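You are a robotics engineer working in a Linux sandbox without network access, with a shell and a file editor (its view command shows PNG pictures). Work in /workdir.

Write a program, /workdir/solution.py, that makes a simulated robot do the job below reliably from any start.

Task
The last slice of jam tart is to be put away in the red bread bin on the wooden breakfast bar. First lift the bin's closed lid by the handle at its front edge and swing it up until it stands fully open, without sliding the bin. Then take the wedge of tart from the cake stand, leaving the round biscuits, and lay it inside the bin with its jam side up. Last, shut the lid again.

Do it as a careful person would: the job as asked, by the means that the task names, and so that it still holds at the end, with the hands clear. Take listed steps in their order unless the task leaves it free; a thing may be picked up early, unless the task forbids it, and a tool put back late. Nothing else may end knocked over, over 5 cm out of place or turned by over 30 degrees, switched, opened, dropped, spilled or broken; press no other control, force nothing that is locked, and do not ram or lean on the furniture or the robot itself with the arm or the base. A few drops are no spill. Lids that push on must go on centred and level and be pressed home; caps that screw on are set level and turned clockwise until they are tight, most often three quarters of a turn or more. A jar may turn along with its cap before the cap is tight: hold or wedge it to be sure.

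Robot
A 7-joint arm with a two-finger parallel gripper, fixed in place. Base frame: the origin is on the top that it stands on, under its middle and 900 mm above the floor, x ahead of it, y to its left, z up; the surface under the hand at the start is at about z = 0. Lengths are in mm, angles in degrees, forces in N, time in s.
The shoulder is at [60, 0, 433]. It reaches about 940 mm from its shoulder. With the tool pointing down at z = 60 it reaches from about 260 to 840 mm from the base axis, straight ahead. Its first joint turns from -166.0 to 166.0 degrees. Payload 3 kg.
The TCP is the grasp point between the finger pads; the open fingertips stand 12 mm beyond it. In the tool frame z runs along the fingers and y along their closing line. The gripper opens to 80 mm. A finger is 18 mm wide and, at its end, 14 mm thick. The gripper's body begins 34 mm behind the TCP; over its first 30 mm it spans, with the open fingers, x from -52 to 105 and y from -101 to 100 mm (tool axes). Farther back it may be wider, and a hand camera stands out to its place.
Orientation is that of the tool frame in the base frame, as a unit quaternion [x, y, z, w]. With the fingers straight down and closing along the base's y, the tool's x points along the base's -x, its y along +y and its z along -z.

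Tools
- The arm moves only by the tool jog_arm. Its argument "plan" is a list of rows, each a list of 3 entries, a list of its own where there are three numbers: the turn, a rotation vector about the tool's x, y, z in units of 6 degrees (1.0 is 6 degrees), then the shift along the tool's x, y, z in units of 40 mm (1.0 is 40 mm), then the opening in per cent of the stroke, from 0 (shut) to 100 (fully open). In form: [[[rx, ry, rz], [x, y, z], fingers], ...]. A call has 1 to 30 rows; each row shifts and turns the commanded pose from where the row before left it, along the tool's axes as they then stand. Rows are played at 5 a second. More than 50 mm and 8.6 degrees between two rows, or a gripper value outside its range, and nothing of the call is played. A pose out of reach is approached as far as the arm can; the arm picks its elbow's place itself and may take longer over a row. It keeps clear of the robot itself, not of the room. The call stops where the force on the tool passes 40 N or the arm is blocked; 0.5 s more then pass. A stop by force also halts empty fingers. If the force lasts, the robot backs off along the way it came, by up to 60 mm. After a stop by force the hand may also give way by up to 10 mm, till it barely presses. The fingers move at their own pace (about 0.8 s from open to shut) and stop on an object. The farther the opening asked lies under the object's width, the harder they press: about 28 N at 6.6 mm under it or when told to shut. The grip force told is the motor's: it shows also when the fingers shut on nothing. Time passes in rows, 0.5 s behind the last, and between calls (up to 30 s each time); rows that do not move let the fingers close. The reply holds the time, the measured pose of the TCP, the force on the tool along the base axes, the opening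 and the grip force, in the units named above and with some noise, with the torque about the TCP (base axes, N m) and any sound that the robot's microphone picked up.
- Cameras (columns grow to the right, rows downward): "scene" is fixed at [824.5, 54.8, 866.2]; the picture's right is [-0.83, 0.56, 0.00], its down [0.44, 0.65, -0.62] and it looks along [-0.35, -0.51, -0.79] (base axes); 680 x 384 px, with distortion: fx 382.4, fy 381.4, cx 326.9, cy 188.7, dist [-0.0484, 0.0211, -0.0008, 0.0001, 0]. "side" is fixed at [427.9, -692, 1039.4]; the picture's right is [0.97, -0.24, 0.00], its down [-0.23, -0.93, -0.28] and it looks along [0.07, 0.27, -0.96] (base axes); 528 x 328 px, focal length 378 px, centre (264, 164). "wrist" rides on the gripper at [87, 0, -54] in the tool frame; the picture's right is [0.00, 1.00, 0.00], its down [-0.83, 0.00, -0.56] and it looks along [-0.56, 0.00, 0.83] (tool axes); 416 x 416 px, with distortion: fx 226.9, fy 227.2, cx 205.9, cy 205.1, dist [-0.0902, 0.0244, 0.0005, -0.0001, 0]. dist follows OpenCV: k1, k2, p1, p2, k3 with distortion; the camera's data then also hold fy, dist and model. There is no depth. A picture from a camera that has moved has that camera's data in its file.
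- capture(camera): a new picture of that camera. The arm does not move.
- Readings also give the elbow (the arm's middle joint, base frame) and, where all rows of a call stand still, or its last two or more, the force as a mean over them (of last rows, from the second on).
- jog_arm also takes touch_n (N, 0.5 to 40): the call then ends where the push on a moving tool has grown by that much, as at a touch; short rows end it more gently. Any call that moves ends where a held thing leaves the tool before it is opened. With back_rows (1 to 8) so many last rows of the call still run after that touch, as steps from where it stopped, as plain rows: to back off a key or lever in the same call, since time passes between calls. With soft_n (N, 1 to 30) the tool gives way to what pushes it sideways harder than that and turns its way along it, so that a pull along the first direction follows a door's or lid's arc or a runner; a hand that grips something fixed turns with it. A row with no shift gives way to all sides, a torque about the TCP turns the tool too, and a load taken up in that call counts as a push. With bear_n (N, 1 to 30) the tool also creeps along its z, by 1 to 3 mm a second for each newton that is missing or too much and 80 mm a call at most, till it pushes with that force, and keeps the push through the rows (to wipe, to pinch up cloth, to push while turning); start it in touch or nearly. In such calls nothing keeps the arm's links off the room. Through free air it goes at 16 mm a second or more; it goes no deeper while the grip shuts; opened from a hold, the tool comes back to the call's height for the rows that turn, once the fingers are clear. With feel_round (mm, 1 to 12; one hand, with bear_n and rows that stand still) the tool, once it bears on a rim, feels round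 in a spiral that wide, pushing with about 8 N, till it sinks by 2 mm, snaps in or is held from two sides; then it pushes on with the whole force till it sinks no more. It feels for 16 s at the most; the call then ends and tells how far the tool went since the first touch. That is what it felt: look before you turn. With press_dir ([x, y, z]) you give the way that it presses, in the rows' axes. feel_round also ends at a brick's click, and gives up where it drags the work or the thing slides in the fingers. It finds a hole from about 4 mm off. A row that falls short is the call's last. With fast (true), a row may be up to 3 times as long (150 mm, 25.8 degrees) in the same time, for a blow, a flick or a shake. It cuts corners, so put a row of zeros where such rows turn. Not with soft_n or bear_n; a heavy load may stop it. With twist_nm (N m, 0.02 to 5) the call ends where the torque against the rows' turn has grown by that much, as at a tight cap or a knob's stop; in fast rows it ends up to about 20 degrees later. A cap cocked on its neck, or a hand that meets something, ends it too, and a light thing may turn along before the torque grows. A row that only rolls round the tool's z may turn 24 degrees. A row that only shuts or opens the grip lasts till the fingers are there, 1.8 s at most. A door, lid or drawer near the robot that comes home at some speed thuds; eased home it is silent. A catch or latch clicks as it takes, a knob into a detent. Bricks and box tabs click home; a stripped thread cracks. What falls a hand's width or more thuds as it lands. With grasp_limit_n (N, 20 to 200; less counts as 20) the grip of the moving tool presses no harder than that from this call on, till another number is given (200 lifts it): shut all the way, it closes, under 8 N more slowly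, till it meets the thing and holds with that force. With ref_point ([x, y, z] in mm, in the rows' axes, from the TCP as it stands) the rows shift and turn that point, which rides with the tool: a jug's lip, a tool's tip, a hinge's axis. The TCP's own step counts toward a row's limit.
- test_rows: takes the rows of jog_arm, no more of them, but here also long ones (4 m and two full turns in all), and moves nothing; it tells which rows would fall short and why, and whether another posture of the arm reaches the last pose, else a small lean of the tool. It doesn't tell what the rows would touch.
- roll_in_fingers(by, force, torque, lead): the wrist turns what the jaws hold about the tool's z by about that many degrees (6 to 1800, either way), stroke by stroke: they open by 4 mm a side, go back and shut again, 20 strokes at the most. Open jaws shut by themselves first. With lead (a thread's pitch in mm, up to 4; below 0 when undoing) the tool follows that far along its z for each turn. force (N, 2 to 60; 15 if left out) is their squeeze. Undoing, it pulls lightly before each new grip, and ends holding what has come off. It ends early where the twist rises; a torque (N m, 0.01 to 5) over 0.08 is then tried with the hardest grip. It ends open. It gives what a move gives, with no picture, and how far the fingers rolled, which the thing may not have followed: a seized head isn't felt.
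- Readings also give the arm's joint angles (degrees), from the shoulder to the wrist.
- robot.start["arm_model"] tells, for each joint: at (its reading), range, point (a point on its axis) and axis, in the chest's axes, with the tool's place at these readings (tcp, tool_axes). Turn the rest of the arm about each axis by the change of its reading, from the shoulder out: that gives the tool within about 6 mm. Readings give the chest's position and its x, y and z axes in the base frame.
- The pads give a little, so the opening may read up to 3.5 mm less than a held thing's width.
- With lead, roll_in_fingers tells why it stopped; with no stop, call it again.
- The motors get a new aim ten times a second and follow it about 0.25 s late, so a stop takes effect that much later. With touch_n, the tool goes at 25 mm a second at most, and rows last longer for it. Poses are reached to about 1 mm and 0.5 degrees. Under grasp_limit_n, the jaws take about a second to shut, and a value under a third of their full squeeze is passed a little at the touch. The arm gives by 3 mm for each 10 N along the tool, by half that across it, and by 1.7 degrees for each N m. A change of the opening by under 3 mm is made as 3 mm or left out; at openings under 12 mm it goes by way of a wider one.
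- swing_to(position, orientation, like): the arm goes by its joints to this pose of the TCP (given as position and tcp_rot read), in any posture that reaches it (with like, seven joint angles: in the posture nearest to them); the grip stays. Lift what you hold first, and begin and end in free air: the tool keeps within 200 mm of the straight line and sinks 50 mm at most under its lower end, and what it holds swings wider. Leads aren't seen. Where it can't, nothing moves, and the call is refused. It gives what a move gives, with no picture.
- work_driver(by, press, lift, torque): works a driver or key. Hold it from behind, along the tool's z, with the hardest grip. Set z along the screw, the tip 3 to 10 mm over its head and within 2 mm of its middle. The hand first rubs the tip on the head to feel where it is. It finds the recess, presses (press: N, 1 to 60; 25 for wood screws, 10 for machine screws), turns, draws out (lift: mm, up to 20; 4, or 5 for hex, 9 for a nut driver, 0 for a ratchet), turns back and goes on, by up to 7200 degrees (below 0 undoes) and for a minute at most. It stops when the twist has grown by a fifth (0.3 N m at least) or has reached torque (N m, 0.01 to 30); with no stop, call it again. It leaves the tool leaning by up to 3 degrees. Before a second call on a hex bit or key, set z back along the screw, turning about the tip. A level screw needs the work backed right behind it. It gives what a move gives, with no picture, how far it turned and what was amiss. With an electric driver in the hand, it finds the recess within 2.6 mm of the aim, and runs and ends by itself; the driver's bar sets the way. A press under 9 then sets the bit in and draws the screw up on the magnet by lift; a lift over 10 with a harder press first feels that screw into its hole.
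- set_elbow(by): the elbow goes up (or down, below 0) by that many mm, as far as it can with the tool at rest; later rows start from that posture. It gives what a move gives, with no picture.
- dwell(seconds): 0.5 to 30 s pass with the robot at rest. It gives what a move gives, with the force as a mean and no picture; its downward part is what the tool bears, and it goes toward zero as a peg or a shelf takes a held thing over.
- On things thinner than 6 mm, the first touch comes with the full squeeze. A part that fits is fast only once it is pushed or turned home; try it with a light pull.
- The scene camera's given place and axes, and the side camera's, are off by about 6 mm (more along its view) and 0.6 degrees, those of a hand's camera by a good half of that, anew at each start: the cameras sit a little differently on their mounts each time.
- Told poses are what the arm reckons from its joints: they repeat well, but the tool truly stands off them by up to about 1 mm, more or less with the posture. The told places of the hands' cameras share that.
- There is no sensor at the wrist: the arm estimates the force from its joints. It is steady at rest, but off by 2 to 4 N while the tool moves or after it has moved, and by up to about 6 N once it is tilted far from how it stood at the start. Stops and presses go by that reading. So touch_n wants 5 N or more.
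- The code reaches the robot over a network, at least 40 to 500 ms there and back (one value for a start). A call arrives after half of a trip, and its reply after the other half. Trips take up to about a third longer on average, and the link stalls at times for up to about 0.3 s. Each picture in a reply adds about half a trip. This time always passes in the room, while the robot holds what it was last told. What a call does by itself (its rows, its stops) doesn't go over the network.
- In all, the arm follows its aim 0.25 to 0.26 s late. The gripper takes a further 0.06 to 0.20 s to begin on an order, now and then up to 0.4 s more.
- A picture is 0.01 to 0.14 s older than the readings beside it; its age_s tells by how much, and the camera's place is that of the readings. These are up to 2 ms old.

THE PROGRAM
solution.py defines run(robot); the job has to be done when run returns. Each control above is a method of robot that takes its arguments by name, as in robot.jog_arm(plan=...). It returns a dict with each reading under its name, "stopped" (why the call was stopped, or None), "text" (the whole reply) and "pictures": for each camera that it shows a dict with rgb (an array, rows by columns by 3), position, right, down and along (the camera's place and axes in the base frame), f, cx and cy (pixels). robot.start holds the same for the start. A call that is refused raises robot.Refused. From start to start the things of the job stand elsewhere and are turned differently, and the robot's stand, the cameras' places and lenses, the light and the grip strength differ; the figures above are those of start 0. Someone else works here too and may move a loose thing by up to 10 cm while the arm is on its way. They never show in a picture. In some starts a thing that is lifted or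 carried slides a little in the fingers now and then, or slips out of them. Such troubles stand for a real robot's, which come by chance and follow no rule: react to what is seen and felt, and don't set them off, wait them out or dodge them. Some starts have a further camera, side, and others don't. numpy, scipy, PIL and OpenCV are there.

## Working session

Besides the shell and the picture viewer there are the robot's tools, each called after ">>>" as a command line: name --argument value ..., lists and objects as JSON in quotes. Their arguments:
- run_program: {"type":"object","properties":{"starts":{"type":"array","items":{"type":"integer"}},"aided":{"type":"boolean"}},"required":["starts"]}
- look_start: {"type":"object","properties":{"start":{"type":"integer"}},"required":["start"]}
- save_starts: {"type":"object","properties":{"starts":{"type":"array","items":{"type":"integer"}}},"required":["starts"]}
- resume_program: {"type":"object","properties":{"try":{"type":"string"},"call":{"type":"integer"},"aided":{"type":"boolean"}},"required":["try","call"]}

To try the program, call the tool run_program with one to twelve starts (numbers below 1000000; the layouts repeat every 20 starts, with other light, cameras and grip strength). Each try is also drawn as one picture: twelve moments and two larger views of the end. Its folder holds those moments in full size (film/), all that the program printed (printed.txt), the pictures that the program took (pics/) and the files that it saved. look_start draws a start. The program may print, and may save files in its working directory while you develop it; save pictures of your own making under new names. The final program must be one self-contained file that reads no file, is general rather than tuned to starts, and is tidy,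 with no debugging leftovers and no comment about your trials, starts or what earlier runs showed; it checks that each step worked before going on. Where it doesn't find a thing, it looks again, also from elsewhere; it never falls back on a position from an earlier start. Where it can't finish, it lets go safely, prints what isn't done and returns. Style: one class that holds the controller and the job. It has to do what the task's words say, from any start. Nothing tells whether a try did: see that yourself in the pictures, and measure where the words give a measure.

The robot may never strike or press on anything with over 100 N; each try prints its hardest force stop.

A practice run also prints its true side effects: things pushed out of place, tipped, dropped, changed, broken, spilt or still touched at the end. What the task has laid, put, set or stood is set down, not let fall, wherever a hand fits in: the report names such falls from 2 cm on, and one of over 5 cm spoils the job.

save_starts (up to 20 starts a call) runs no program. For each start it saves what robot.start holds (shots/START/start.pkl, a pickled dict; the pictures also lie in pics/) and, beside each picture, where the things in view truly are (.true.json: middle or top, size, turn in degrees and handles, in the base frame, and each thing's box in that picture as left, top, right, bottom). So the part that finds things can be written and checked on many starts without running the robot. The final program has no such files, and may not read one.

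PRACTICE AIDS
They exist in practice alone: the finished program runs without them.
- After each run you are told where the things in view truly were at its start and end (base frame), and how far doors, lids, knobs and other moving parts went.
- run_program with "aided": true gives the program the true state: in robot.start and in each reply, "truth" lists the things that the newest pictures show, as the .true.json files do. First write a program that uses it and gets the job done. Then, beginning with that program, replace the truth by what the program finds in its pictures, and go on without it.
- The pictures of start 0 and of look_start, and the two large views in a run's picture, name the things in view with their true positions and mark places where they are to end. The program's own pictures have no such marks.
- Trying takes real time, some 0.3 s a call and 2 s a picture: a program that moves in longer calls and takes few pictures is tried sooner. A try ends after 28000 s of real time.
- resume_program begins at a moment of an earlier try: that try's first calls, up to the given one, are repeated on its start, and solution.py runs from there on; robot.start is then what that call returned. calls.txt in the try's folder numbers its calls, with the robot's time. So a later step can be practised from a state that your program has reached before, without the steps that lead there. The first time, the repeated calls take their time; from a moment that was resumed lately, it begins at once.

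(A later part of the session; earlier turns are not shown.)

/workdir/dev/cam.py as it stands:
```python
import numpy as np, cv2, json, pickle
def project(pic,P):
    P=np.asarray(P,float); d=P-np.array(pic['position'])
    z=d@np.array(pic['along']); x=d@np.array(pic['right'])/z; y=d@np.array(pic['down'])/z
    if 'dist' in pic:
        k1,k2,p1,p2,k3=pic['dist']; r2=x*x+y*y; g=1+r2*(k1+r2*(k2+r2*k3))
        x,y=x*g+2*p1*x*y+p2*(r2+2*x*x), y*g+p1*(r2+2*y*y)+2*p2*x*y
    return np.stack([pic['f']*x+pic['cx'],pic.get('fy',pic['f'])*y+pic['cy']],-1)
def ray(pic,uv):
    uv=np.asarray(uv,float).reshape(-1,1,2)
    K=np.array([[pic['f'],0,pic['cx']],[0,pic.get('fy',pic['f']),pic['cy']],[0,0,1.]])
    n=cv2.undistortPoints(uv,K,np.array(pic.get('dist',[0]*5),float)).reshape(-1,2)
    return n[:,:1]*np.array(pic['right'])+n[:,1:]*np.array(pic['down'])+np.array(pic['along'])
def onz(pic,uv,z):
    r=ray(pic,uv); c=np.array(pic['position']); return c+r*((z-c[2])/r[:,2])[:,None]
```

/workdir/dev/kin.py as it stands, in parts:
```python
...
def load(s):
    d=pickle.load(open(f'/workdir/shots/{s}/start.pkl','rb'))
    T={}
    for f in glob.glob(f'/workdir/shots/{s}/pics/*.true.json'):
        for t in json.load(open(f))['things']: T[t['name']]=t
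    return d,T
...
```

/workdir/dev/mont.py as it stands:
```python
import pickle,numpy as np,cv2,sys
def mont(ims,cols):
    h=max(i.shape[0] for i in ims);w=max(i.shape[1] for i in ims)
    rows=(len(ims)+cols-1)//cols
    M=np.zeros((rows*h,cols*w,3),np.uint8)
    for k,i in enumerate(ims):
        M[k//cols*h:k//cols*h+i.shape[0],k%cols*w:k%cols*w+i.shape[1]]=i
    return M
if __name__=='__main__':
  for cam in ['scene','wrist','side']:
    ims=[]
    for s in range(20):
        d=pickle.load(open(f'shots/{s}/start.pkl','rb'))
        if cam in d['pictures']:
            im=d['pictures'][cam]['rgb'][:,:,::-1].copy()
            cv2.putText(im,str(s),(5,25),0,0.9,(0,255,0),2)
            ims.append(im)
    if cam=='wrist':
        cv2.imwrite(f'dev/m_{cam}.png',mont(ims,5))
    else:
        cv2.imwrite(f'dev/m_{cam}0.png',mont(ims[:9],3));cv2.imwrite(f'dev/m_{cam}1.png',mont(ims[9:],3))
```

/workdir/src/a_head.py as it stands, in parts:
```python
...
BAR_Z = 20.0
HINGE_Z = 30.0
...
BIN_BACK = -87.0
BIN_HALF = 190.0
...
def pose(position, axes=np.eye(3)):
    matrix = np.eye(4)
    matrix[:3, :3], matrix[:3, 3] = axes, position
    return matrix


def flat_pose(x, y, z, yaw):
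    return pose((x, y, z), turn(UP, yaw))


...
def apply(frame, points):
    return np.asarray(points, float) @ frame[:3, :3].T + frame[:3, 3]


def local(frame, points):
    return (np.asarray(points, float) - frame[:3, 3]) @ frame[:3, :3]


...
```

View /workdir/dev/a.png

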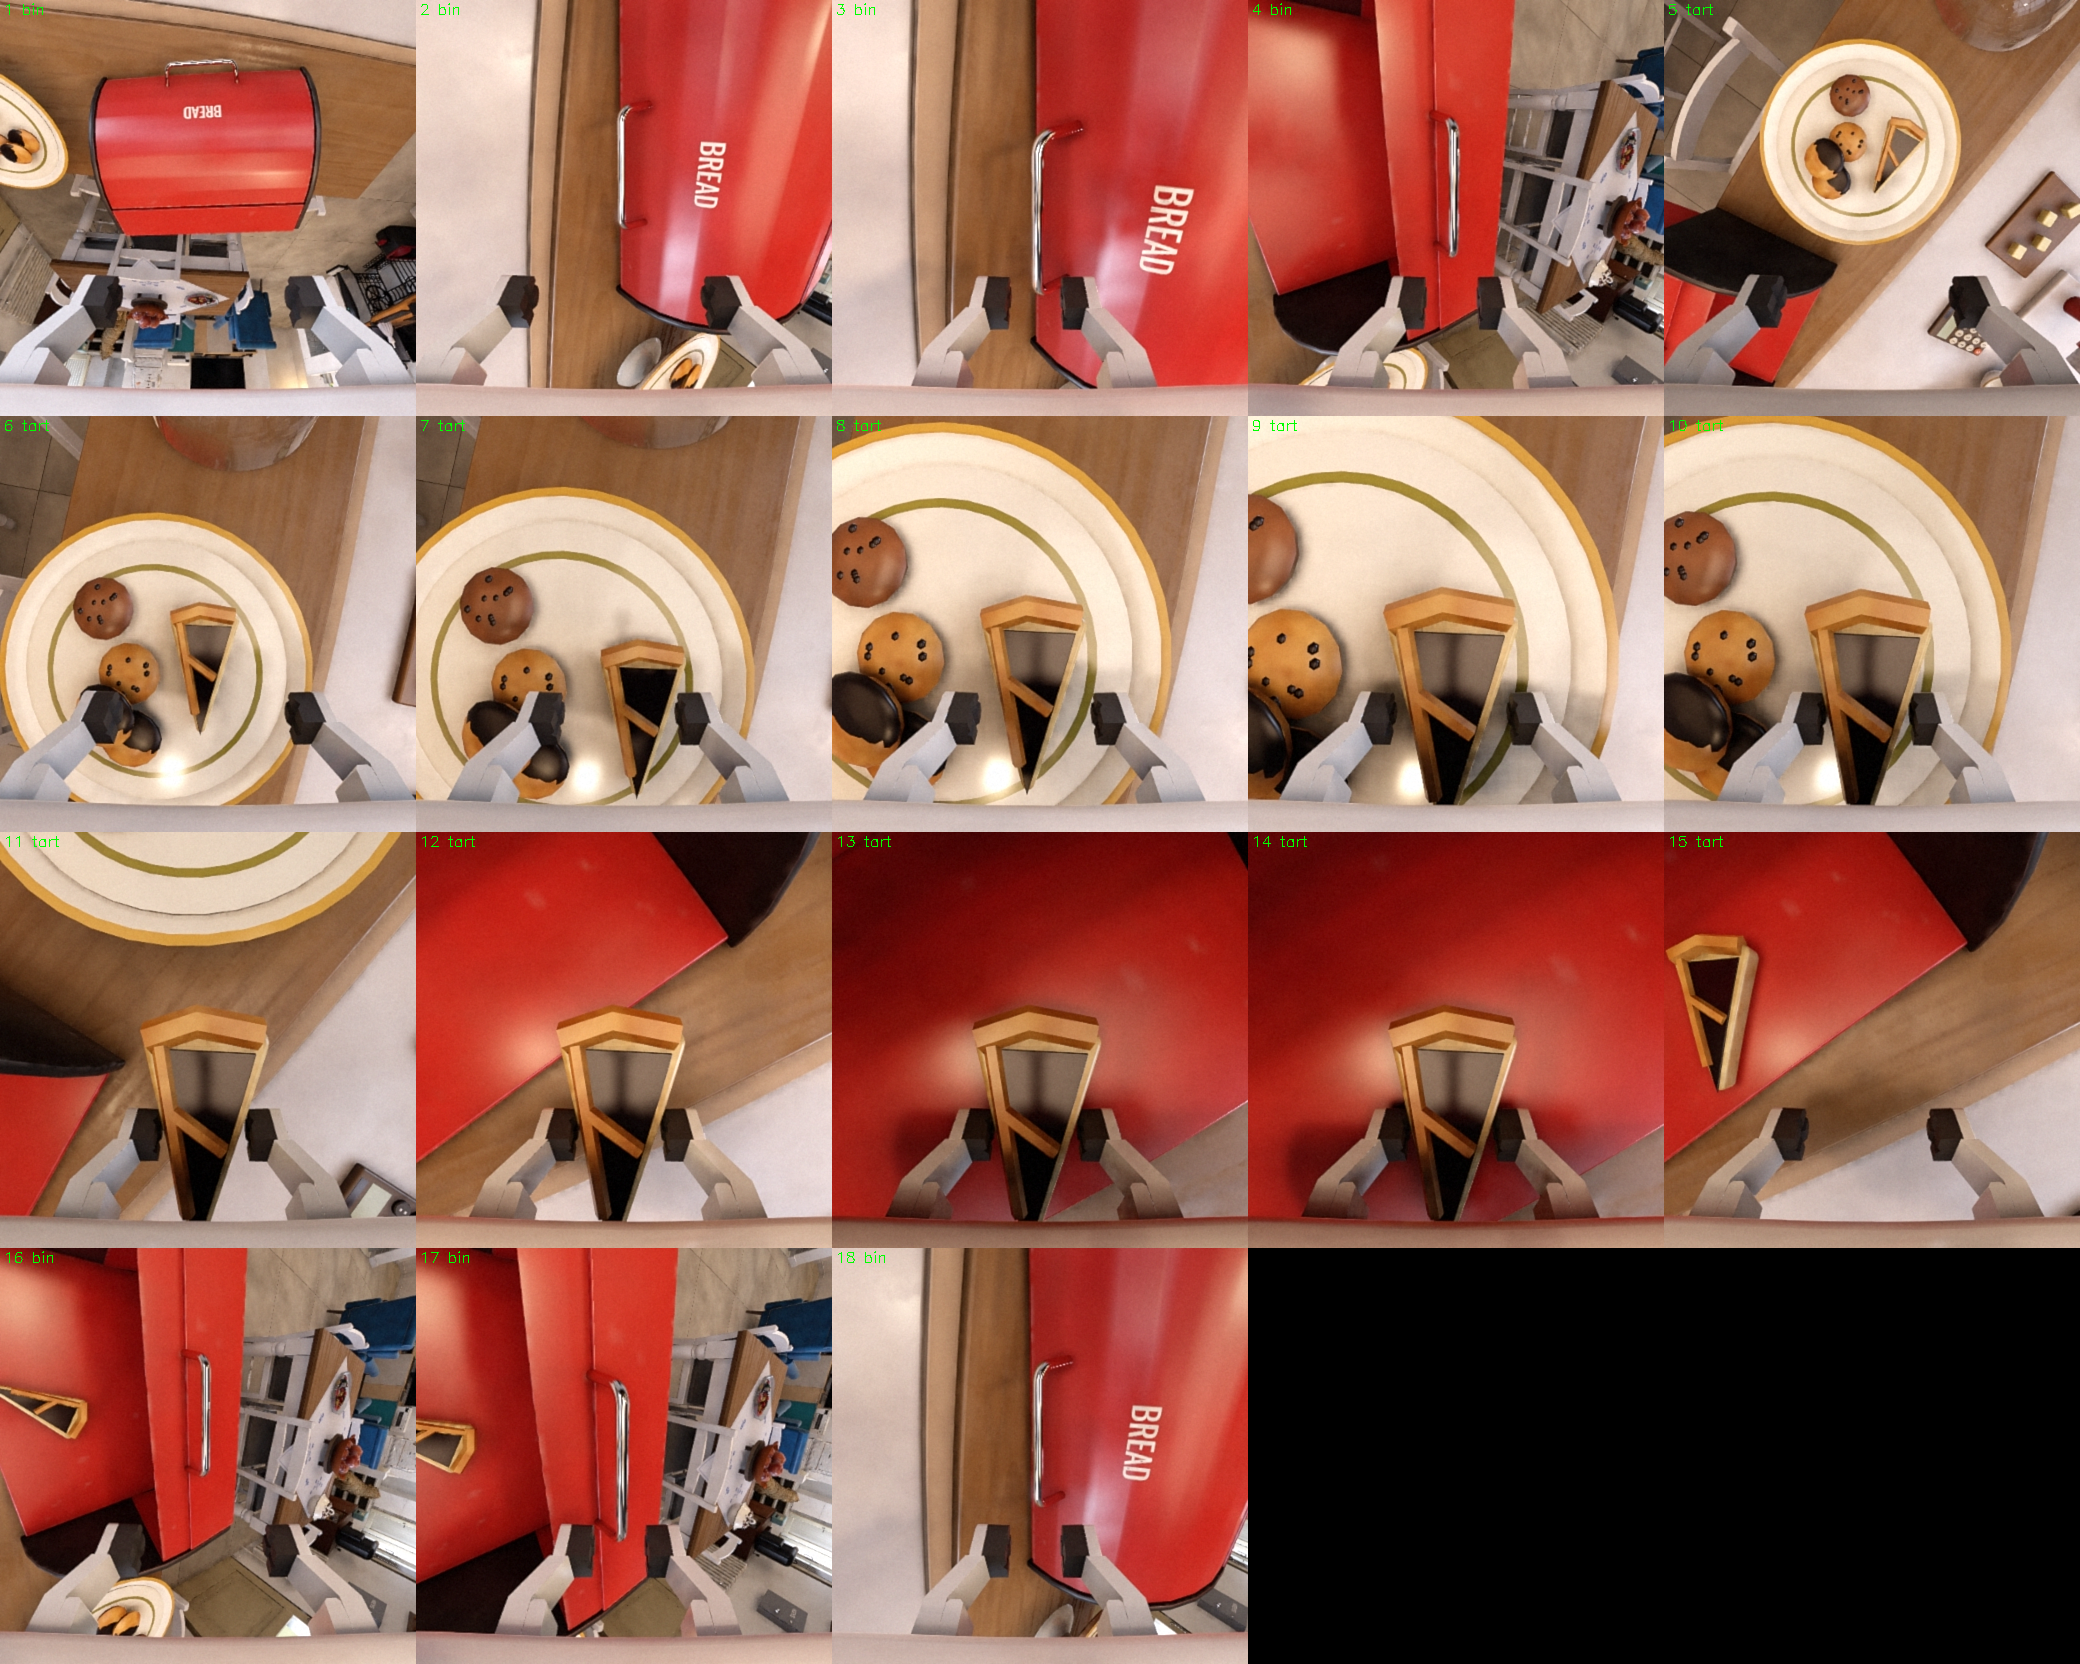

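View /workdir/dev/m_scene0.png

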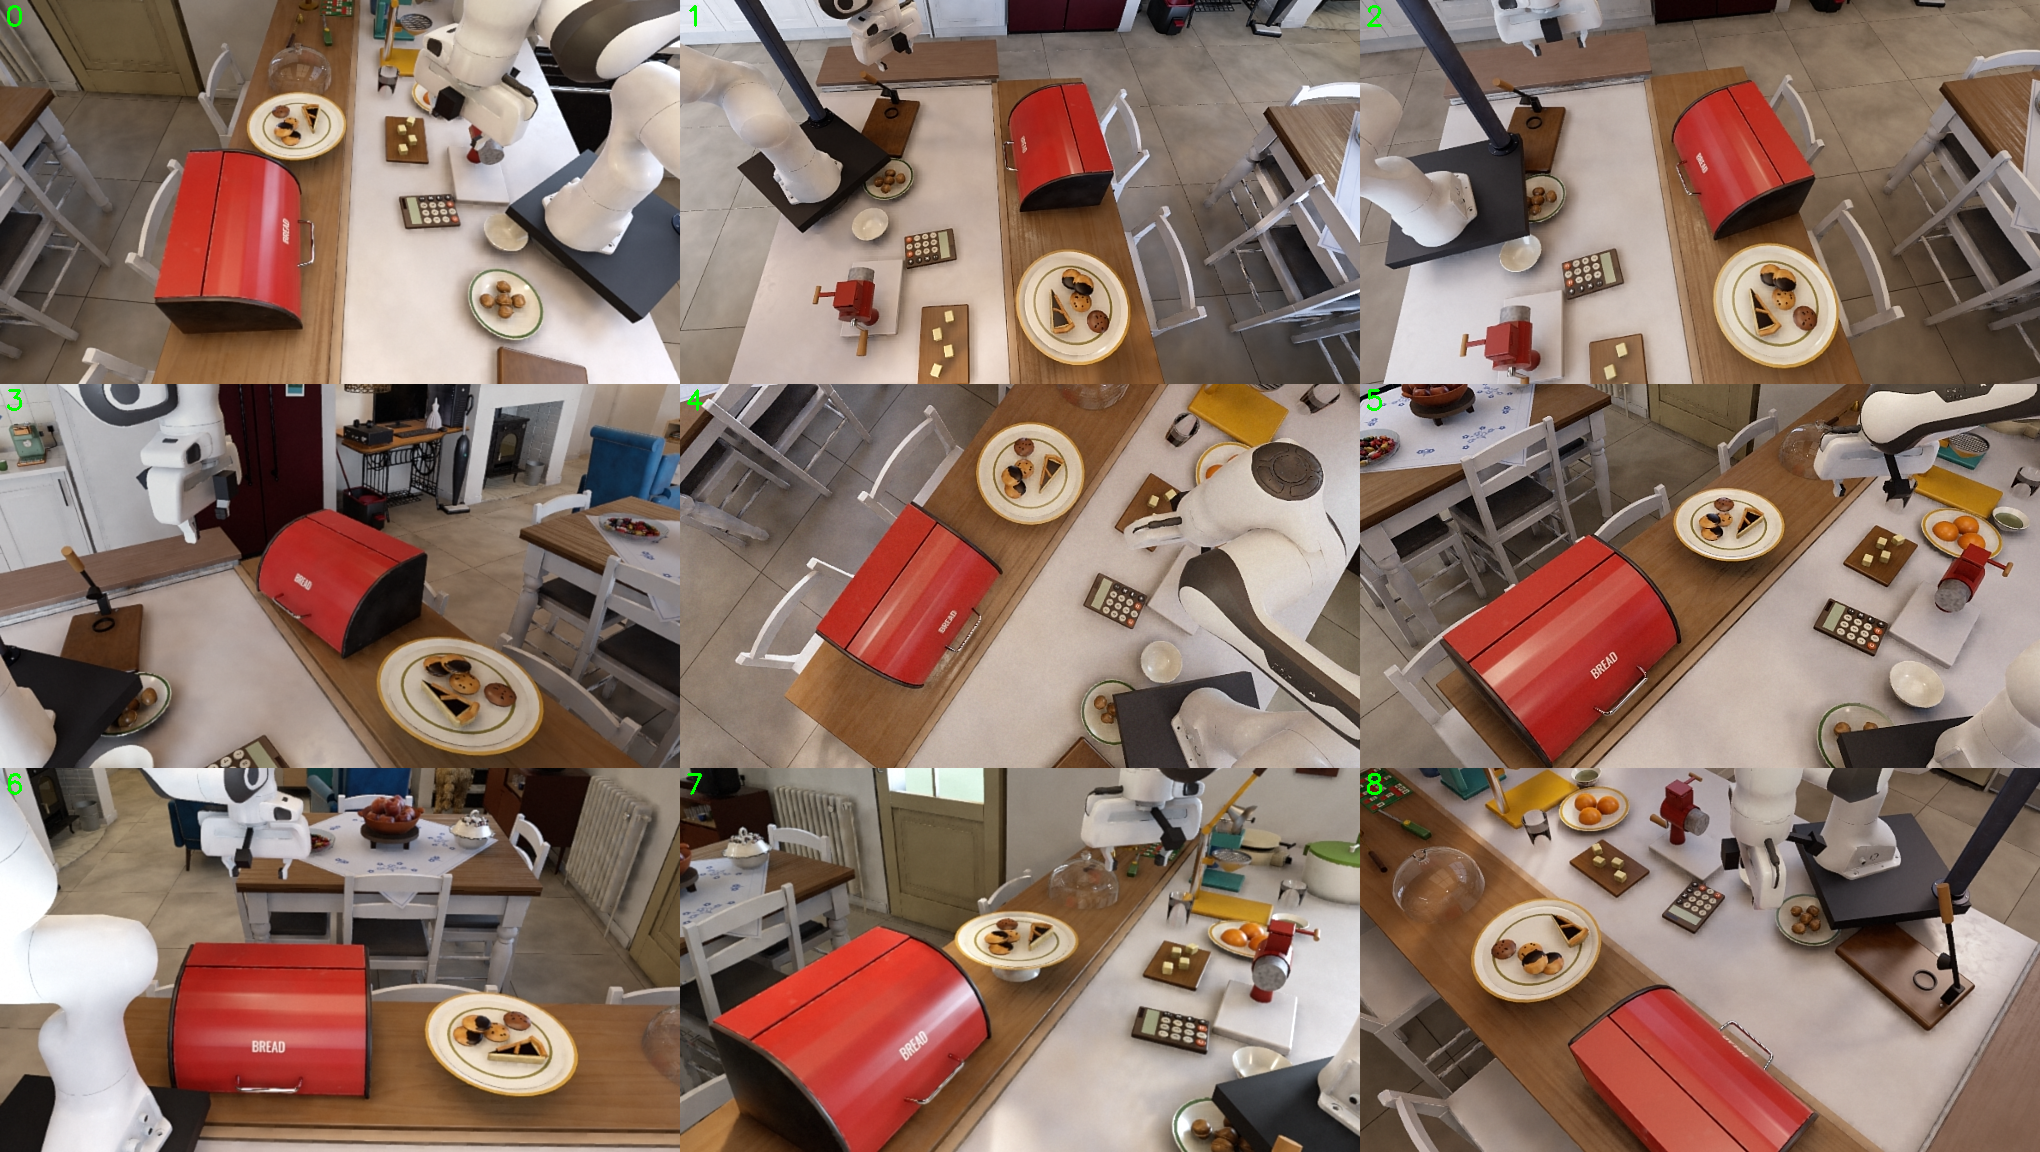

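```bash
cd /workdir; python3 -c "
import pickle,cv2,numpy as np,sys
sys.path.insert(0,'dev')
from mont import mont
from cam import project
exec(open('src/a_head.py').read())
ims=[]
for run,i in (('016_start2',5),('016_start2',9),('016_start2',3),('016_start6',5),('016_start8',2),('016_start16',7)):
    s=pickle.load(open(f'runs/{run}/shots.pkl','rb'))[i]
    g=s['gap']/2; print(run,i,s['gap'],local(s['tool'],s['pic']['position']).round(2),(np.array(s['pic']['along'])@s['tool'][:3,:3]).round(4),s['pic']['f'],s['pic']['cx'],s['pic']['cy'])
    c=project(s['pic'],apply(s['tool'],[0,g+5,0])).astype(int); k=7
    x0,y0=c[0]-35,c[1]-40
    im=cv2.resize(np.ascontiguousarray(s['pic']['rgb'][y0:y0+85,x0:x0+85,::-1]),None,fx=k,fy=k,interpolation=cv2.INTER_CUBIC)
    im=(255*(im/255.)**0.6).astype(np.uint8)
    for P in itertools.product((-9,9),(g,g+10),(-9,12)):
        p=(project(s['pic'],apply(s['tool'],P))-(x0,y0)+0.5)*k
        cv2.circle(im,tuple(int(v) for v in p),3,(0,255,0) if P[0]>0 else (255,0,0),-1)
    ims.append(im)
cv2.imwrite('dev/a.png',mont(ims,3))
"
```

```text
016_start2 5 80.1 [ 86.91  -0.91 -53.  ] [-5.612e-01  1.000e-04  8.276e-01] 226.9 205.9 205.1
016_start2 9 54.1 [ 86.49  -0.86 -52.35] [-5.616e-01 -1.000e-04  8.273e-01] 226.9 205.9 205.1
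016_start2 3 23.8 [ 86.51  -1.11 -52.68] [-0.5625  0.0015  0.8268] 226.9 205.9 205.1
016_start6 5 79.6 [ 86.32  -0.72 -52.72] [-5.610e-01 -5.000e-04  8.278e-01] 226.9 205.9 205.1
016_start8 2 79.9 [ 86.57  -0.79 -52.71] [-5.611e-01  5.000e-04  8.277e-01] 226.9 205.9 205.1
016_start16 7 54.0 [ 86.6   -0.91 -52.26] [-5.630e-01 -2.000e-04  8.265e-01] 226.9 205.9 205.1
```

View /workdir/dev/a.png

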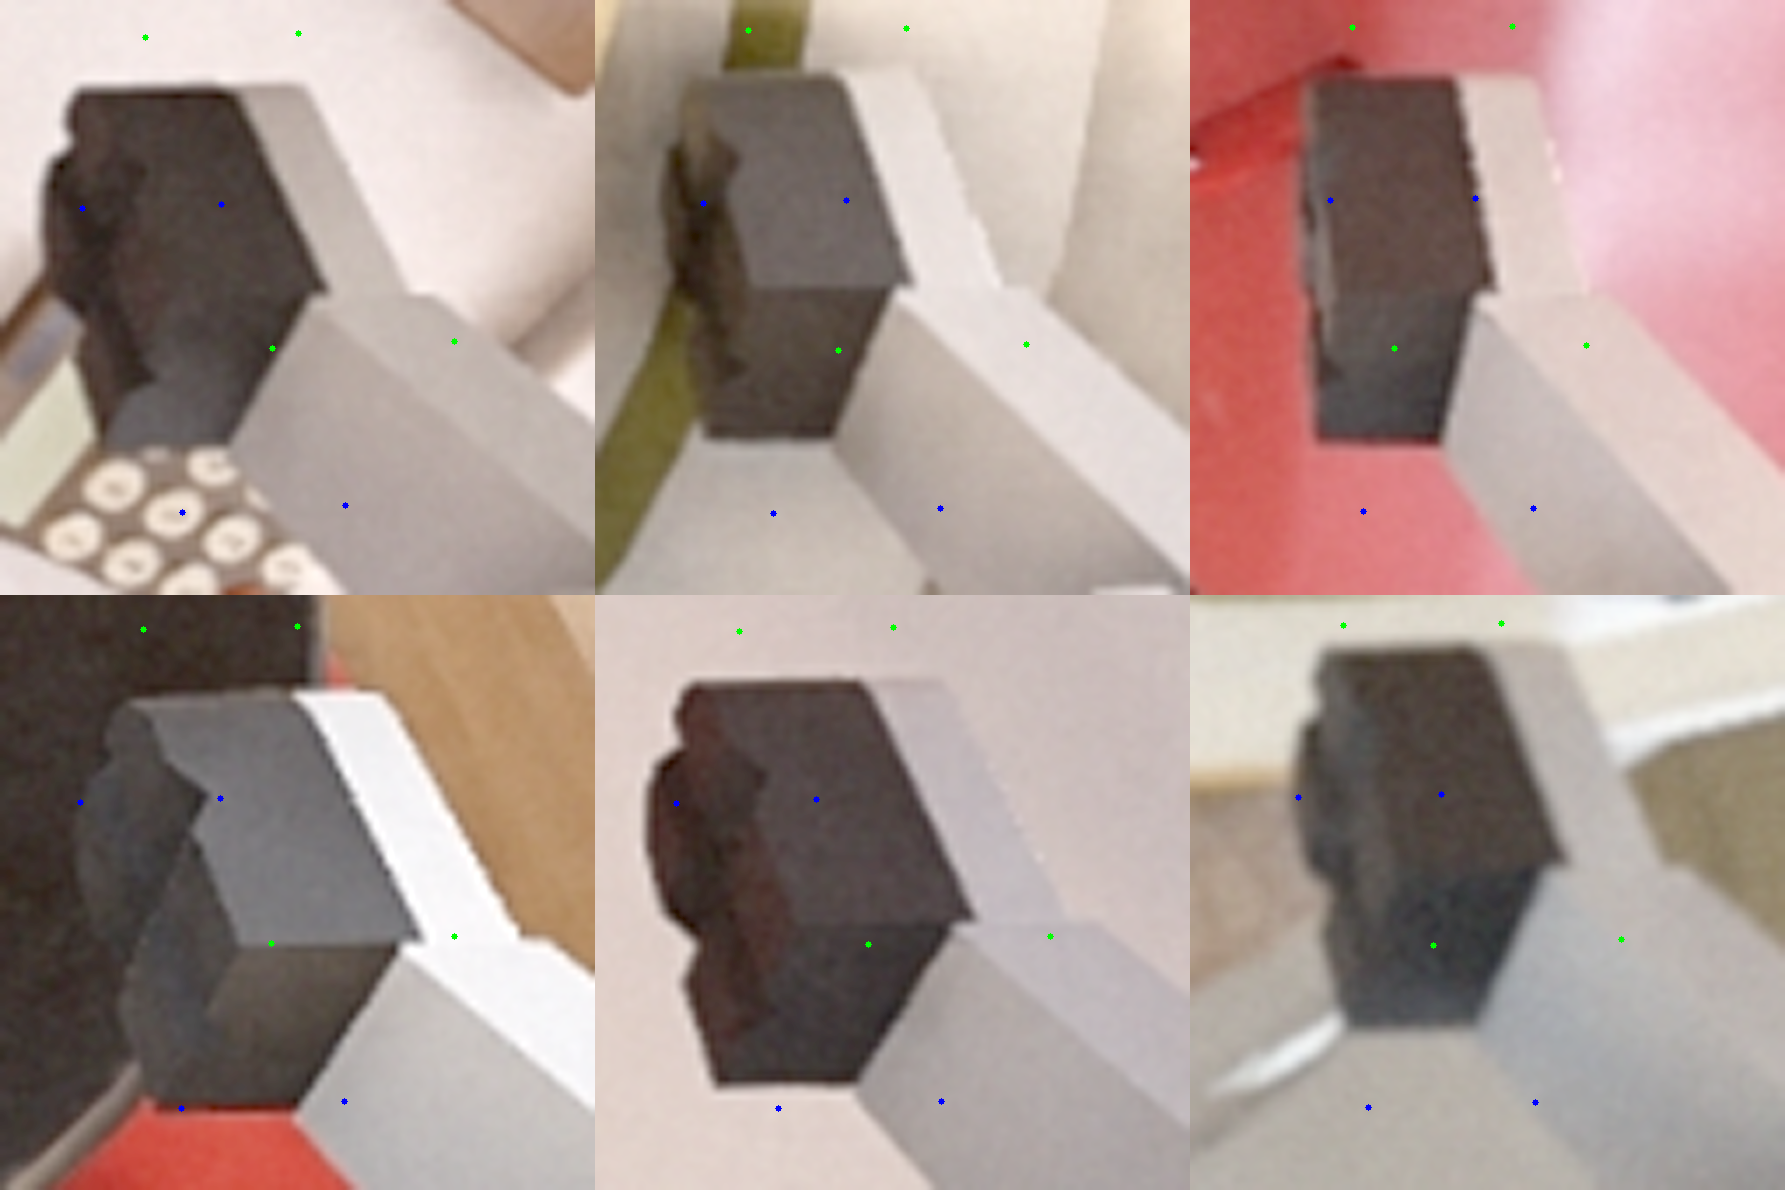

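```bash
cd /workdir; cat > src/a2_see.py <<'EOF'


# ---------------------------------------------------------------- pictures

def view_of(picture):
    """A picture without its distortion, with the camera's lens and given pose."""
    lens = np.array([[picture["f"], 0, picture["cx"]], [0, picture.get("fy", picture["f"]), picture["cy"]], [0, 0, 1]])
    rgb = cv2.undistort(np.asarray(picture["rgb"], np.float32), lens, np.array(picture.get("dist", [0] * 5), float))
    axes = Rotation.from_matrix(np.array([picture[name] for name in ("right", "down", "along")]).T).as_matrix()
    red, green, blue = np.moveaxis(cv2.GaussianBlur(rgb, (0, 0), 0.6), -1, 0)
    return dict(lens=lens, given=pose(picture["position"], axes), clear=np.ones(red.shape, np.uint8),
                light=(red + green + blue) / 765,
                red=(red - 2 * green + blue) / (red + 60),
                pastry=(np.minimum(green, red) - blue) / (green + 40))


def pixels(view, points):
    """Where points in the camera's axes show."""
    return (points @ view["lens"][:2].T) / np.maximum(points[..., 2:], 1e-3)


def rays(view, spots):
    return np.concatenate([spots, np.ones_like(spots[..., :1])], axis=-1) @ np.linalg.inv(view["lens"]).T


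def sample(image, spots):
    """The image's values at the spots; 0 outside it."""
    return ndimage.map_coordinates(image, [spots[..., 1], spots[..., 0]], order=1)


def nudge(six):
    """A pose from a shift and a rotation vector in degrees."""
    return pose(six[:3], Rotation.from_rotvec(six[3:], degrees=True).as_matrix())


def along_edges(starts, ends, spacing):
    """Points along straight edges, short of their ends, and the edges' directions there."""
    lengths = np.linalg.norm(ends - starts, axis=1)
    counts = np.ceil(lengths / spacing).astype(int)
    which = np.repeat(np.arange(len(starts)), counts)
    shares = (np.concatenate([np.arange(count) for count in counts]) + 0.5) / counts[which]
    return starts[which] + shares[:, None] * (ends - starts)[which], ((ends - starts) / lengths[:, None])[which]


def across(view, seen, points, directions):
    """Where edge points of a thing at the pose `seen` show, and the unit steps to the edges' left."""
    spots = pixels(view, apply(seen, points))
    ahead = pixels(view, apply(seen, points + 0.1 * directions)) - spots
    return spots, ahead[:, ::-1] * (1, -1) / (np.linalg.norm(ahead, axis=1, keepdims=True) + 1e-12)


def find_edges(image, spots, normals, reach):
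    """Looks along each normal for the image's steepest rise. Returns how far off and how steep it is."""
    steps = np.arange(-reach - 1, reach + 1.01, 0.5)
    lines = spots[:, None] + steps[:, None] * normals[:, None]
    aside = normals[:, None, ::-1] * (1, -1)
    profile = np.mean([sample(image, lines + shift * aside) for shift in (-1, 0, 1)], axis=0)
    rise = (profile[:, 4:] - profile[:, :-4]) / 2
    best = 1 + np.argmax((rise * (1 - 0.4 * (steps[2:-2] / reach) ** 2))[:, 1:-1], axis=1)
    before, peak, after = np.take_along_axis(rise, best[:, None] + (-1, 0, 1), axis=1).T
    refined = np.clip(0.25 * (after - before) / np.maximum(2 * peak - before - after, 1e-6), -0.5, 0.5)
    return steps[2:-2][best] + refined, peak


def fit_edges(views, channel, edges, seen, spread, reaches):
    """Fits a thing's edges to the views. `seen(values, view)` is its pose in the camera's axes, and
    `edges(view, pose)` gives its edge points and directions, with the channel higher on their left.
    The values start from 0 and are expected within `spread`.
    Returns the values and the share of the edge points that were found where they then lie."""
    values, share = np.zeros(len(spread)), 0.0
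    for reach in reaches:
        found = []
        for view in views:
            points, directions = edges(view, seen(values, view))
            spots, normals = across(view, seen(values, view), points, directions)
            off, steep = find_edges(view[channel], spots, normals, reach)
            found.append((view, points, normals, spots + off[:, None] * normals, steep))

        def misses(trial):
            return np.concatenate([((pixels(view, apply(seen(trial, view), points)) - spots) * normals).sum(-1)
                                   for view, points, normals, spots, _ in found])

        steep = np.concatenate([entry[-1] for entry in found])
        if len(steep) < 20:
            return values, 0.0
        trust = np.clip(steep / FAINT_EDGE - 0.5, 0, 1)
        slopes = np.stack([misses(values + step) - misses(values) for step in 0.01 * np.diag(spread)], 1) / 0.01
        for width in np.geomspace(reach, max(reach / 5, 0.6), 5):
            miss = misses(values)
            weighted = slopes.T * trust / (1 + (miss / width) ** 2) ** 2
            values = values - spread * np.linalg.solve(weighted @ slopes + np.eye(len(spread)),
                                                       weighted @ miss + values / spread)
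        share = np.mean((np.abs(misses(values)) < 1.2) & (steep > FAINT_EDGE))
    return values, share
EOF
cat > dev/lib.py <<'EOF'
import sys,pickle,glob,time
sys.path.insert(0,'/workdir/dev')
from mont import mont
from scipy import ndimage
from scipy.spatial import ConvexHull
FAINT_EDGE=0.02
exec(open('/workdir/src/a_head.py').read())
exec(open('/workdir/src/a2_see.py').read())
np.set_printoptions(precision=2,suppress=True,linewidth=200)
def shots(run): return pickle.load(open(f'/workdir/runs/{run}/shots.pkl','rb'))
def bgr(pic):
    v=np.array([[pic["f"], 0, pic["cx"]], [0, pic.get("fy", pic["f"]), pic["cy"]], [0, 0, 1]])
    return cv2.undistort(np.ascontiguousarray(pic['rgb'][...,::-1]),v,np.array(pic.get('dist',[0]*5),float))
def tartpose(s):
    t=s['truth']['jam tart slice']; return flat_pose(*t['centre'][:2],t['foot_top_z'][0],t['yaw'])
def binpose(s):
    piv=s['truth']['bread bin lid']['pivot']; return flat_pose(piv[0],piv[1],0,s['truth']['bread bin']['yaw']-90)
def dots(im,spots,k=1,col=(0,255,0),r=1):
    for p in spots:
        if np.all(np.abs(p)<5000): cv2.circle(im,tuple(int(round(v*16)) for v in (p+0.5)*k-0.5),16*r,col,-1,cv2.LINE_AA,4)
    return im
RUNS=['015_start11']+[f'016_start{i}' for i in (2,6,8,12,16,18)]
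EOF
cat > dev/pad.py <<'EOF'
exec(open('/workdir/dev/lib.py').read())
from scipy.optimize import least_squares
for r in RUNS[:3]:
    S=shots(r); v=view_of(S[0]['pics']['wrist']); E=np.linalg.inv(S[0]['tool'])@v['given']; print(E[:3].round(4).tolist())
EYE=pose(E[:3,3],E[:3,:3])
def pad_edges(gap,g):
    a,z0,t,t2,z1=g
    A=[];B=[]
    for side in (1,-1):
        y=gap/2
        L=np.array([[(a,y+3.5,z1),(a,y+t-1,z1)],[(a,y+t,z1-1),(a,y+t,z0+1)],[(a-1.5,y+t2,z0),(1.5-a,y+t2,z0)],[(-a,y+t2-1,z0),(-a,y+3,z0)]])*(1,side,1)
        if side<0: L=L[:,::-1]
        A.append(L[:,0]);B.append(L[:,1])
    A,B=np.vstack(A),np.vstack(B); sh=(np.arange(8)+0.5)/8
    P=(A[:,None]+sh[:,None]*(B-A)[:,None]).reshape(-1,3); D=np.repeat((B-A)/np.linalg.norm(B-A,axis=1)[:,None],8,0)
    return P,D
g=np.array([8.7,-6,11,10.3,12.])
data={}
for r in RUNS:
    S=shots(r); views=[]
    for i in (1,2,3,4,5,6,7,8,15,16,17):
        if i<len(S):
            v=view_of(S[i]['pic']); v['gap']=S[i]['gap']; v['pic']=S[i]['pic']; views.append(v)
    # coarse shift
    best=None
    G=np.array(list(itertools.product(np.arange(-11,11.1,1),repeat=2)))
    sc=np.zeros(len(G))
    for v in views:
        P,D=pad_edges(v['gap'],g); sp,n=across(v,np.linalg.inv(EYE),P,D); im=cv2.GaussianBlur(v['light'],(0,0),1.5)
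        q=sp+G[:,None]*2.1
        sc+=(sample(im,q+3*n)-sample(im,q-3*n)).mean(1)
    M=EYE@pose((*-G[sc.argmax()],0))
    data[r]=[views,M]
for it in range(4):
    obs=[]
    for r,(views,M) in data.items():
        val,share=fit_edges(views,'light',lambda v,s:pad_edges(v['gap'],g),lambda x,v:np.linalg.inv(M@nudge(x)),np.array([4,4,4,.5,.5,.5]),(6,3,2))
        M=data[r][1]=M@nudge(val); d=np.linalg.inv(EYE)@M
        if it==3: print(r,d[:3,3],Rotation.from_matrix(d[:3,:3]).as_rotvec(degrees=True),share)
        o=[]
        for v in views:
            P,D=pad_edges(v['gap'],g); sp,n=across(v,np.linalg.inv(M),P,D); off,st=find_edges(v['light'],sp,n,2); o.append((v,n,sp+off[:,None]*n,st>0.04))
        obs.append(o)
    x0=[]
    for r,(views,M) in data.items():
        d=np.linalg.inv(EYE)@M; x0+=[*d[:3,3],*Rotation.from_matrix(d[:3,:3]).as_rotvec(degrees=True)]
    def res(x):
        R=[]
        for k,o in enumerate(obs):
            six=x[5+6*k:11+6*k]; s=np.linalg.inv(EYE@nudge(six))
            for v,n,c,ok in o: R.append(((pixels(v,apply(s,pad_edges(v['gap'],x[:5])[0]))-c)*n).sum(-1)*ok)
            R.append(six/np.array([3,3,3,.35,.35,.35]))
        return np.concatenate(R+[[10*(x[4]-12)]])
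    f=least_squares(res,np.r_[g,x0],loss='soft_l1',f_scale=0.4,max_nfev=8); g=f.x[:5]; print(g,np.median(abs(f.fun)))
    for k,r in enumerate(data): data[r][1]=EYE@nudge(f.x[5+6*k:11+6*k])
print(f.x[5:].reshape(-1,6)); print(f.x[5:].reshape(-1,6).mean(0))
pickle.dump((EYE,{r:np.linalg.inv(EYE)@d[1] for r,d in data.items()}),open('/workdir/dev/mounts.pkl','wb'))
ims=[]
for r in RUNS[:6]:
    views,M=data[r]; v=views[6]; im=cv2.resize(bgr(v['pic']),None,fx=4,fy=4,interpolation=cv2.INTER_CUBIC)
    ims.append(dots(im,pixels(v,apply(np.linalg.inv(M),pad_edges(v['gap'],g)[0])),4)[4*255:4*350,4*85:4*335])
cv2.imwrite('/workdir/dev/a.png',mont(ims,2))
EOF
time python3 dev/pad.py
```

```text
Traceback (most recent call last):
  File "/workdir/dev/pad.py", line 4, in <module>
    S=shots(r); v=view_of(S[0]['pics']['wrist']); E=np.linalg.inv(S[0]['tool'])@v['given']; print(E[:3].round(4).tolist())
                          ~~~~^^^^^^^^
KeyError: 'pics'

real	0m0.537s
user	0m0.638s
sys	0m0.059s
```

View /workdir/dev/a.png

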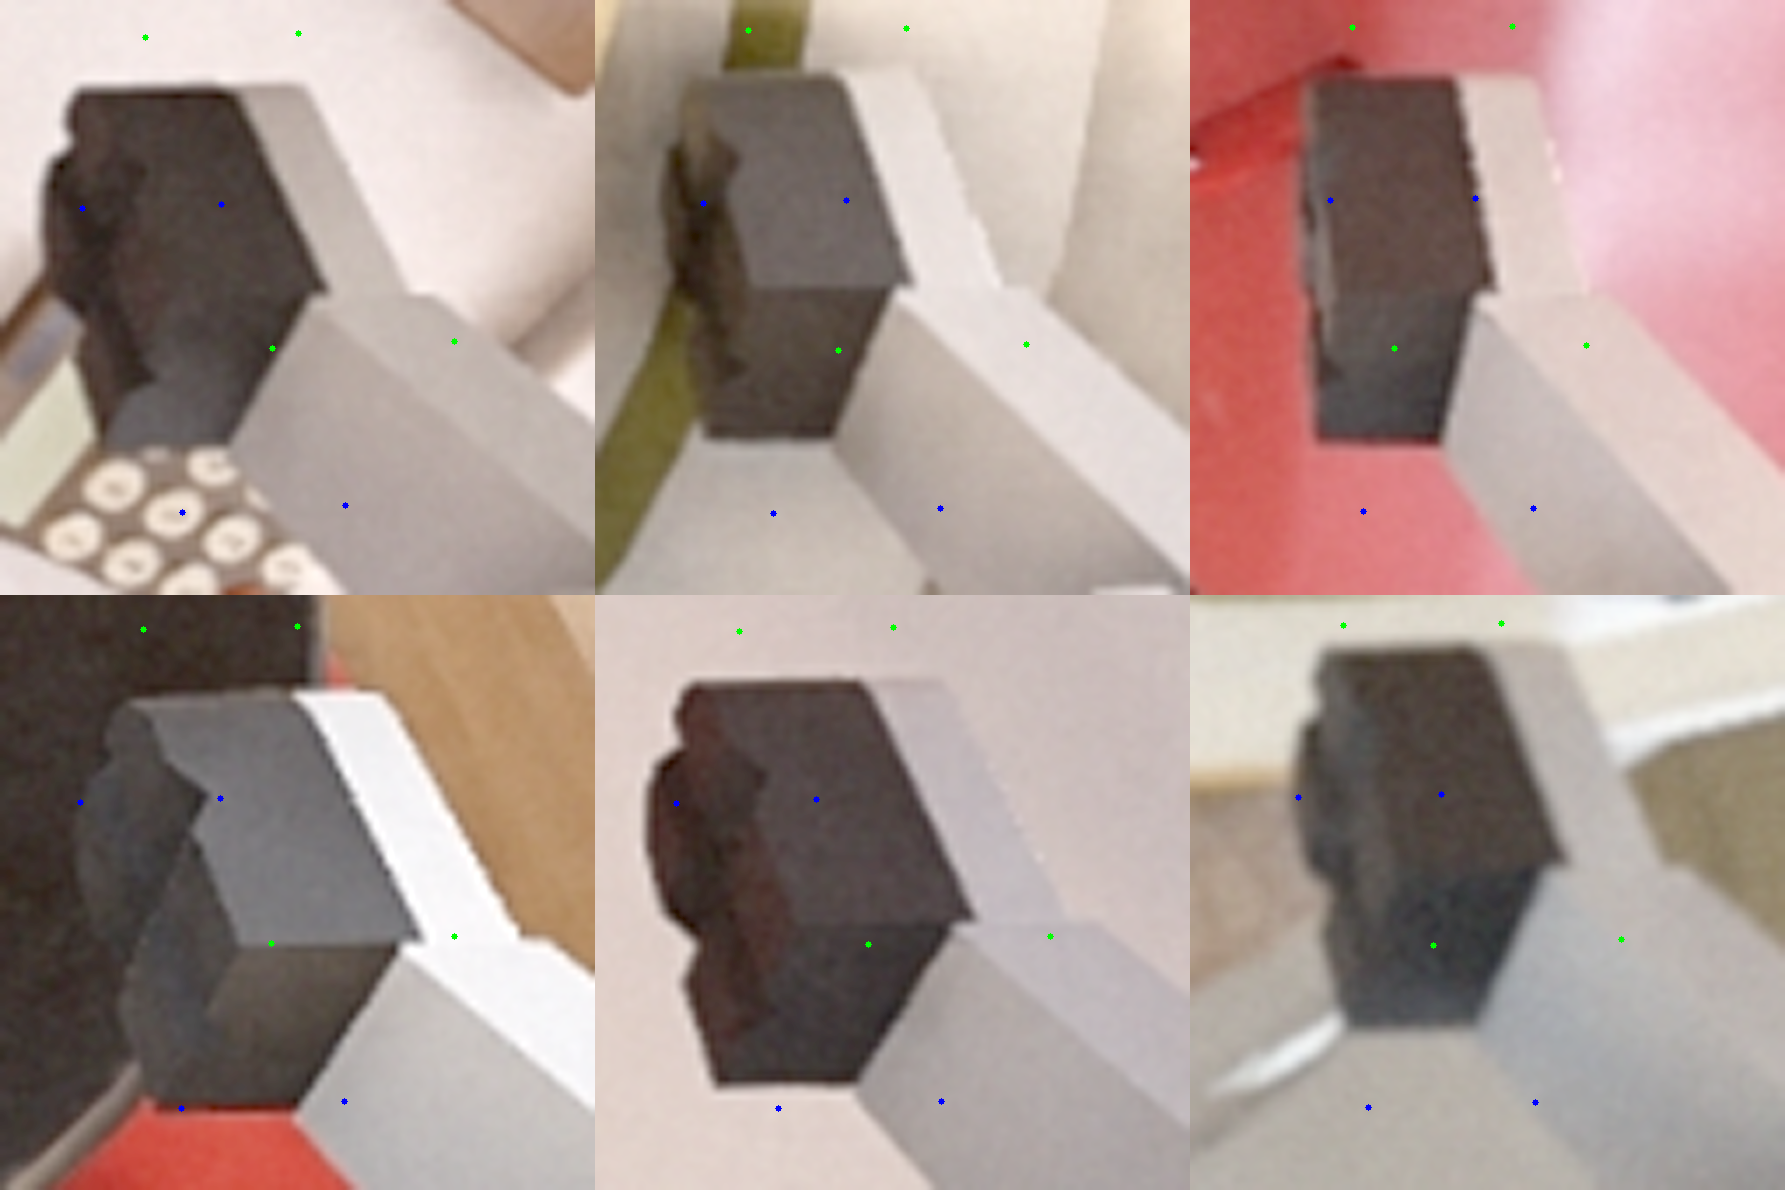

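```bash
cd /workdir; sed -i "s/^def shots(run): .*/def shots(run):\n    S=pickle.load(open(f'\/workdir\/runs\/{run}\/shots.pkl','rb')); return S if S[0]['what']=='start' else [dict(what='start')]+S/" dev/lib.py; sed -i 's/RUNS\[:3\]/RUNS[1:]/' dev/pad.py; time python3 dev/pad.py
```

```text
[[-0.0005, -0.8264, -0.5631, 86.5], [1.0, -0.0001, -0.0007, -1.0], [0.0005, -0.5631, 0.8264, -52.6]]
[[-0.0016, -0.8271, -0.5621, 86.6026], [1.0, -0.0014, -0.0008, -1.2268], [-0.0001, -0.5621, 0.8271, -52.5]]
[[0.0002, -0.8274, -0.5616, 86.4944], [1.0, 0.0013, -0.0015, -1.0944], [0.002, -0.5616, 0.8274, -52.8754]]
[[-0.0018, -0.8272, -0.562, 86.3], [1.0, -0.0014, -0.001, -1.0], [0.0001, -0.562, 0.8272, -52.7]]
[[-0.001, -0.8275, -0.5614, 86.402], [1.0, -0.0008, -0.0006, -0.9272], [0.0, -0.5614, 0.8275, -52.9]]
[[0.0018, -0.8275, -0.5614, 86.7], [1.0, 0.0008, 0.002, -1.1], [-0.0012, -0.5614, 0.8275, -52.6]]
[ 8.   -7.28 10.7   9.08 10.06] 0.13713796377037601
[ 8.27 -7.37  9.47  8.    8.42] 0.13429254786451839
[ 8.29 -3.35  9.29  7.92 12.1 ] 0.0968973664162481
015_start11 [-4.02  0.94 -2.31] [ 0.35 -0.22  0.05] 0.9204545454545454
016_start2 [ 2.22 -2.19 -2.84] [ 0.56 -0.12 -0.1 ] 0.9247159090909091
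016_start6 [3.74 0.27 9.25] [ 0.6  -0.06  0.25] 0.9446022727272727
016_start8 [ 5.53 -0.08  8.24] [-0.2  -0.33 -0.06] 0.8806818181818182
016_start12 [-1.03  0.19  4.14] [-0.02  0.02  0.11] 0.8934659090909091
016_start16 [ 0.85 -1.05  3.49] [-0.59  0.19  0.24] 0.9431818181818182
016_start18 [ 4.88 -2.43  7.21] [ 0.1  -0.01 -0.15] 0.9502840909090909
[ 8.32 -3.44  9.28  7.92 12.  ] 0.09269590370774976
[[-4.02  0.66 -2.27  0.16 -0.22  0.06]
 [ 2.2  -2.29 -2.85  0.47 -0.11 -0.11]
 [ 3.7   0.19  9.23  0.52 -0.04  0.24]
 [ 5.49  0.03  8.13 -0.16 -0.31 -0.06]
 [-1.04  0.15  4.09 -0.07  0.02  0.1 ]
 [ 0.86 -0.86  3.35 -0.5   0.19  0.25]
 [ 4.91 -2.38  7.14  0.1  -0.02 -0.14]]
[ 1.73 -0.64  3.83  0.07 -0.07  0.05]
real	0m5.628s
user	0m7.776s
sys	0m0.461s
```

```bash
cd /workdir; cat >> src/a2_see.py <<'EOF'


# ---------------------------------------------------------------- models made of convex solids

def solid(points, shade):
    """A convex solid that shows with `shade` (1 or 0) in the channel that its thing is fitted in."""
    points = np.asarray(points, float)
    hull = ConvexHull(points)
    own, other = np.repeat(hull.equations, 3, axis=0), hull.equations[hull.neighbors.ravel()]
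    ends = hull.simplices[:, [[1, 2], [0, 2], [0, 1]]].reshape(-1, 2)
    return dict(planes=np.unique(hull.equations.round(6), axis=0), edges=points[ends], own=own, other=other,
                shade=shade)


def prism(profile, axis, low, high, shade):
    return solid([np.insert(np.array(point, float), axis, level) for point in profile for level in (low, high)], shade)


def cast(model, eye, ways):
    """How many times its way each ray goes till it meets the model, and the shade there (0 if it misses)."""
    nearest, shade = np.full(len(ways), np.inf), np.zeros(len(ways))
    for part in model:
        rate = ways @ part["planes"][:, :3].T
        reach = -(part["planes"] @ np.append(eye, 1)) / np.where(rate == 0, 1e-9, rate)
        enter, leave = np.where(rate < 0, reach, 0).max(axis=1), np.where(rate < 0, np.inf, reach).min(axis=1)
        hit = (enter < leave) & (enter < nearest)
        nearest[hit], shade[hit] = enter[hit], part["shade"]
    return nearest, shade


def shades(model, view, seen, spots):
    return cast(model, local(seen, (0, 0, 0)), rays(view, spots) @ seen[:3, :3])[1]


def outline(model, spacing, view, seen):
    """Points on the model's edges where its shade changes in the view, with the higher shade to their left."""
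    eye = local(seen, (0, 0, 0))
    edges = np.vstack([part["edges"][(part["own"] @ np.append(eye, 1) > 0) & (part["other"] @ np.append(eye, 1) <= 0)]
                       for part in model])
    points, directions = along_edges(edges[:, 0], edges[:, 1], spacing)
    spots, normals = across(view, seen, points, directions)
    keep = (sample(view["clear"], spots) > 0) & (cast(model, eye, points - eye)[0] > 0.99)
    points, directions, spots, normals = points[keep], directions[keep], spots[keep], normals[keep]
    near, far = [shades(model, view, seen, spots + gap * normals) - shades(model, view, seen, spots - gap * normals)
                 for gap in (0.1, 1.5)]
    keep = (near != 0) & (near == far)
    return points[keep], (directions * near[:, None])[keep]


def mask_hand(view, seen, gap):
    """Marks what the hand, at the pose `seen` in the camera's axes, hides in the view."""
    for side in (1, -1):
        for part in FINGER_PARTS:
            corners = pixels(view, apply(seen, (part + (0, gap / 2, 0)) * (1, side, 1)))
            cv2.fillConvexPoly(view["clear"], cv2.convexHull(corners.round().astype(np.int32)), 0)
    view["clear"][int(pixels(view, apply(seen, PALM_EDGE))[1]):] = 0
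    view["clear"] = cv2.erode(view["clear"], np.ones((7, 7)), borderValue=0)
EOF
cat >> dev/lib.py <<'EOF'
from functools import partial
FINGER_PARTS=[np.array([(x,y,z) for x in (-9,9) for y in (-0.5,14) for z in (-4,12)]),
              np.array([(x,y,z) for x in (-10,10) for y,z in ((7,-3),(17,-3),(9,-36),(34,-36),(34,-24))])]
PALM_EDGE=(17,0,-34)
EYE,MOUNTS=pickle.load(open('/workdir/dev/mounts.pkl','rb'))
def wview(s,mount):
    v=view_of(s['pic']); v['gap']=s['gap']; v['pic']=s['pic']; v['eye']=v['given']@mount; v['tool']=v['given']@np.linalg.inv(EYE)
    mask_hand(v,np.linalg.inv(EYE@mount),s['gap']); return v
def arc(r,a,b,n): 
    t=np.radians(np.linspace(a,b,n)); return list(zip(r*np.cos(t),HINGE_Z+r*np.sin(t)))
def bin_model(lid,g=dict(r=168,roof=202,back=-85,inner=180,wall=175,floor=168,front=0,roofx=0)):
    walls=[prism(arc(g['wall'],0,90,13)+[(BIN_BACK,205),(BIN_BACK,BAR_Z),(g['wall'],BAR_Z)],1,s*g['inner'],s*BIN_HALF,0) for s in (1,-1)]
    w=g['inner']; box=lambda x0,x1,z0,z1: prism(itertools.product((x0,x1),(z0,z1)),1,-w,w,1)
    parts=[box(g['back'],g['floor'],BAR_Z+1,HINGE_Z),box(g['back'],g['back']+4,HINGE_Z,g['roof']),box(g['back'],g['roofx'],g['roof']-3,g['roof'])]
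    parts.append(prism(arc(g['r'],lid+g['front'],90,max(3,int((90-lid)/6)))+arc(g['r']-3,lid+g['front'],90,2),1,-w,w,1))
    return walls+parts
EOF
cat > dev/t1.py <<'EOF'
exec(open('/workdir/dev/lib.py').read())
ims=[]
for r,i in (('016_start2',1),('016_start2',3),('016_start2',4),('016_start6',1),('016_start8',2),('016_start6',16)):
    s=shots(r)[i]; v=wview(s,MOUNTS[r]); B=binpose(s); lid=s['truth']['bread bin lid']['now']; seen=np.linalg.inv(v['eye'])@B
    t=time.time(); P,D=outline(bin_model(lid),8,v,seen); sp,n=across(v,seen,P,D); print(time.time()-t,len(P),lid)
    im=bgr(s['pic']); im[v['clear']==0]=im[v['clear']==0]*0.7+(70,0,0); im=cv2.resize(im,None,fx=1.5,fy=1.5,interpolation=cv2.INTER_CUBIC)
    ims.append(dots(im,sp,1.5))
cv2.imwrite('/workdir/dev/a.png',mont(ims,3))
EOF
python3 dev/t1.py
```

```text
0.0062410831451416016 249 -0.0
0.004553556442260742 51 -0.0
0.004403352737426758 116 78.0
0.005816459655761719 249 -0.0
0.004643917083740234 66 -0.0
0.0043964385986328125 131 78.0
```

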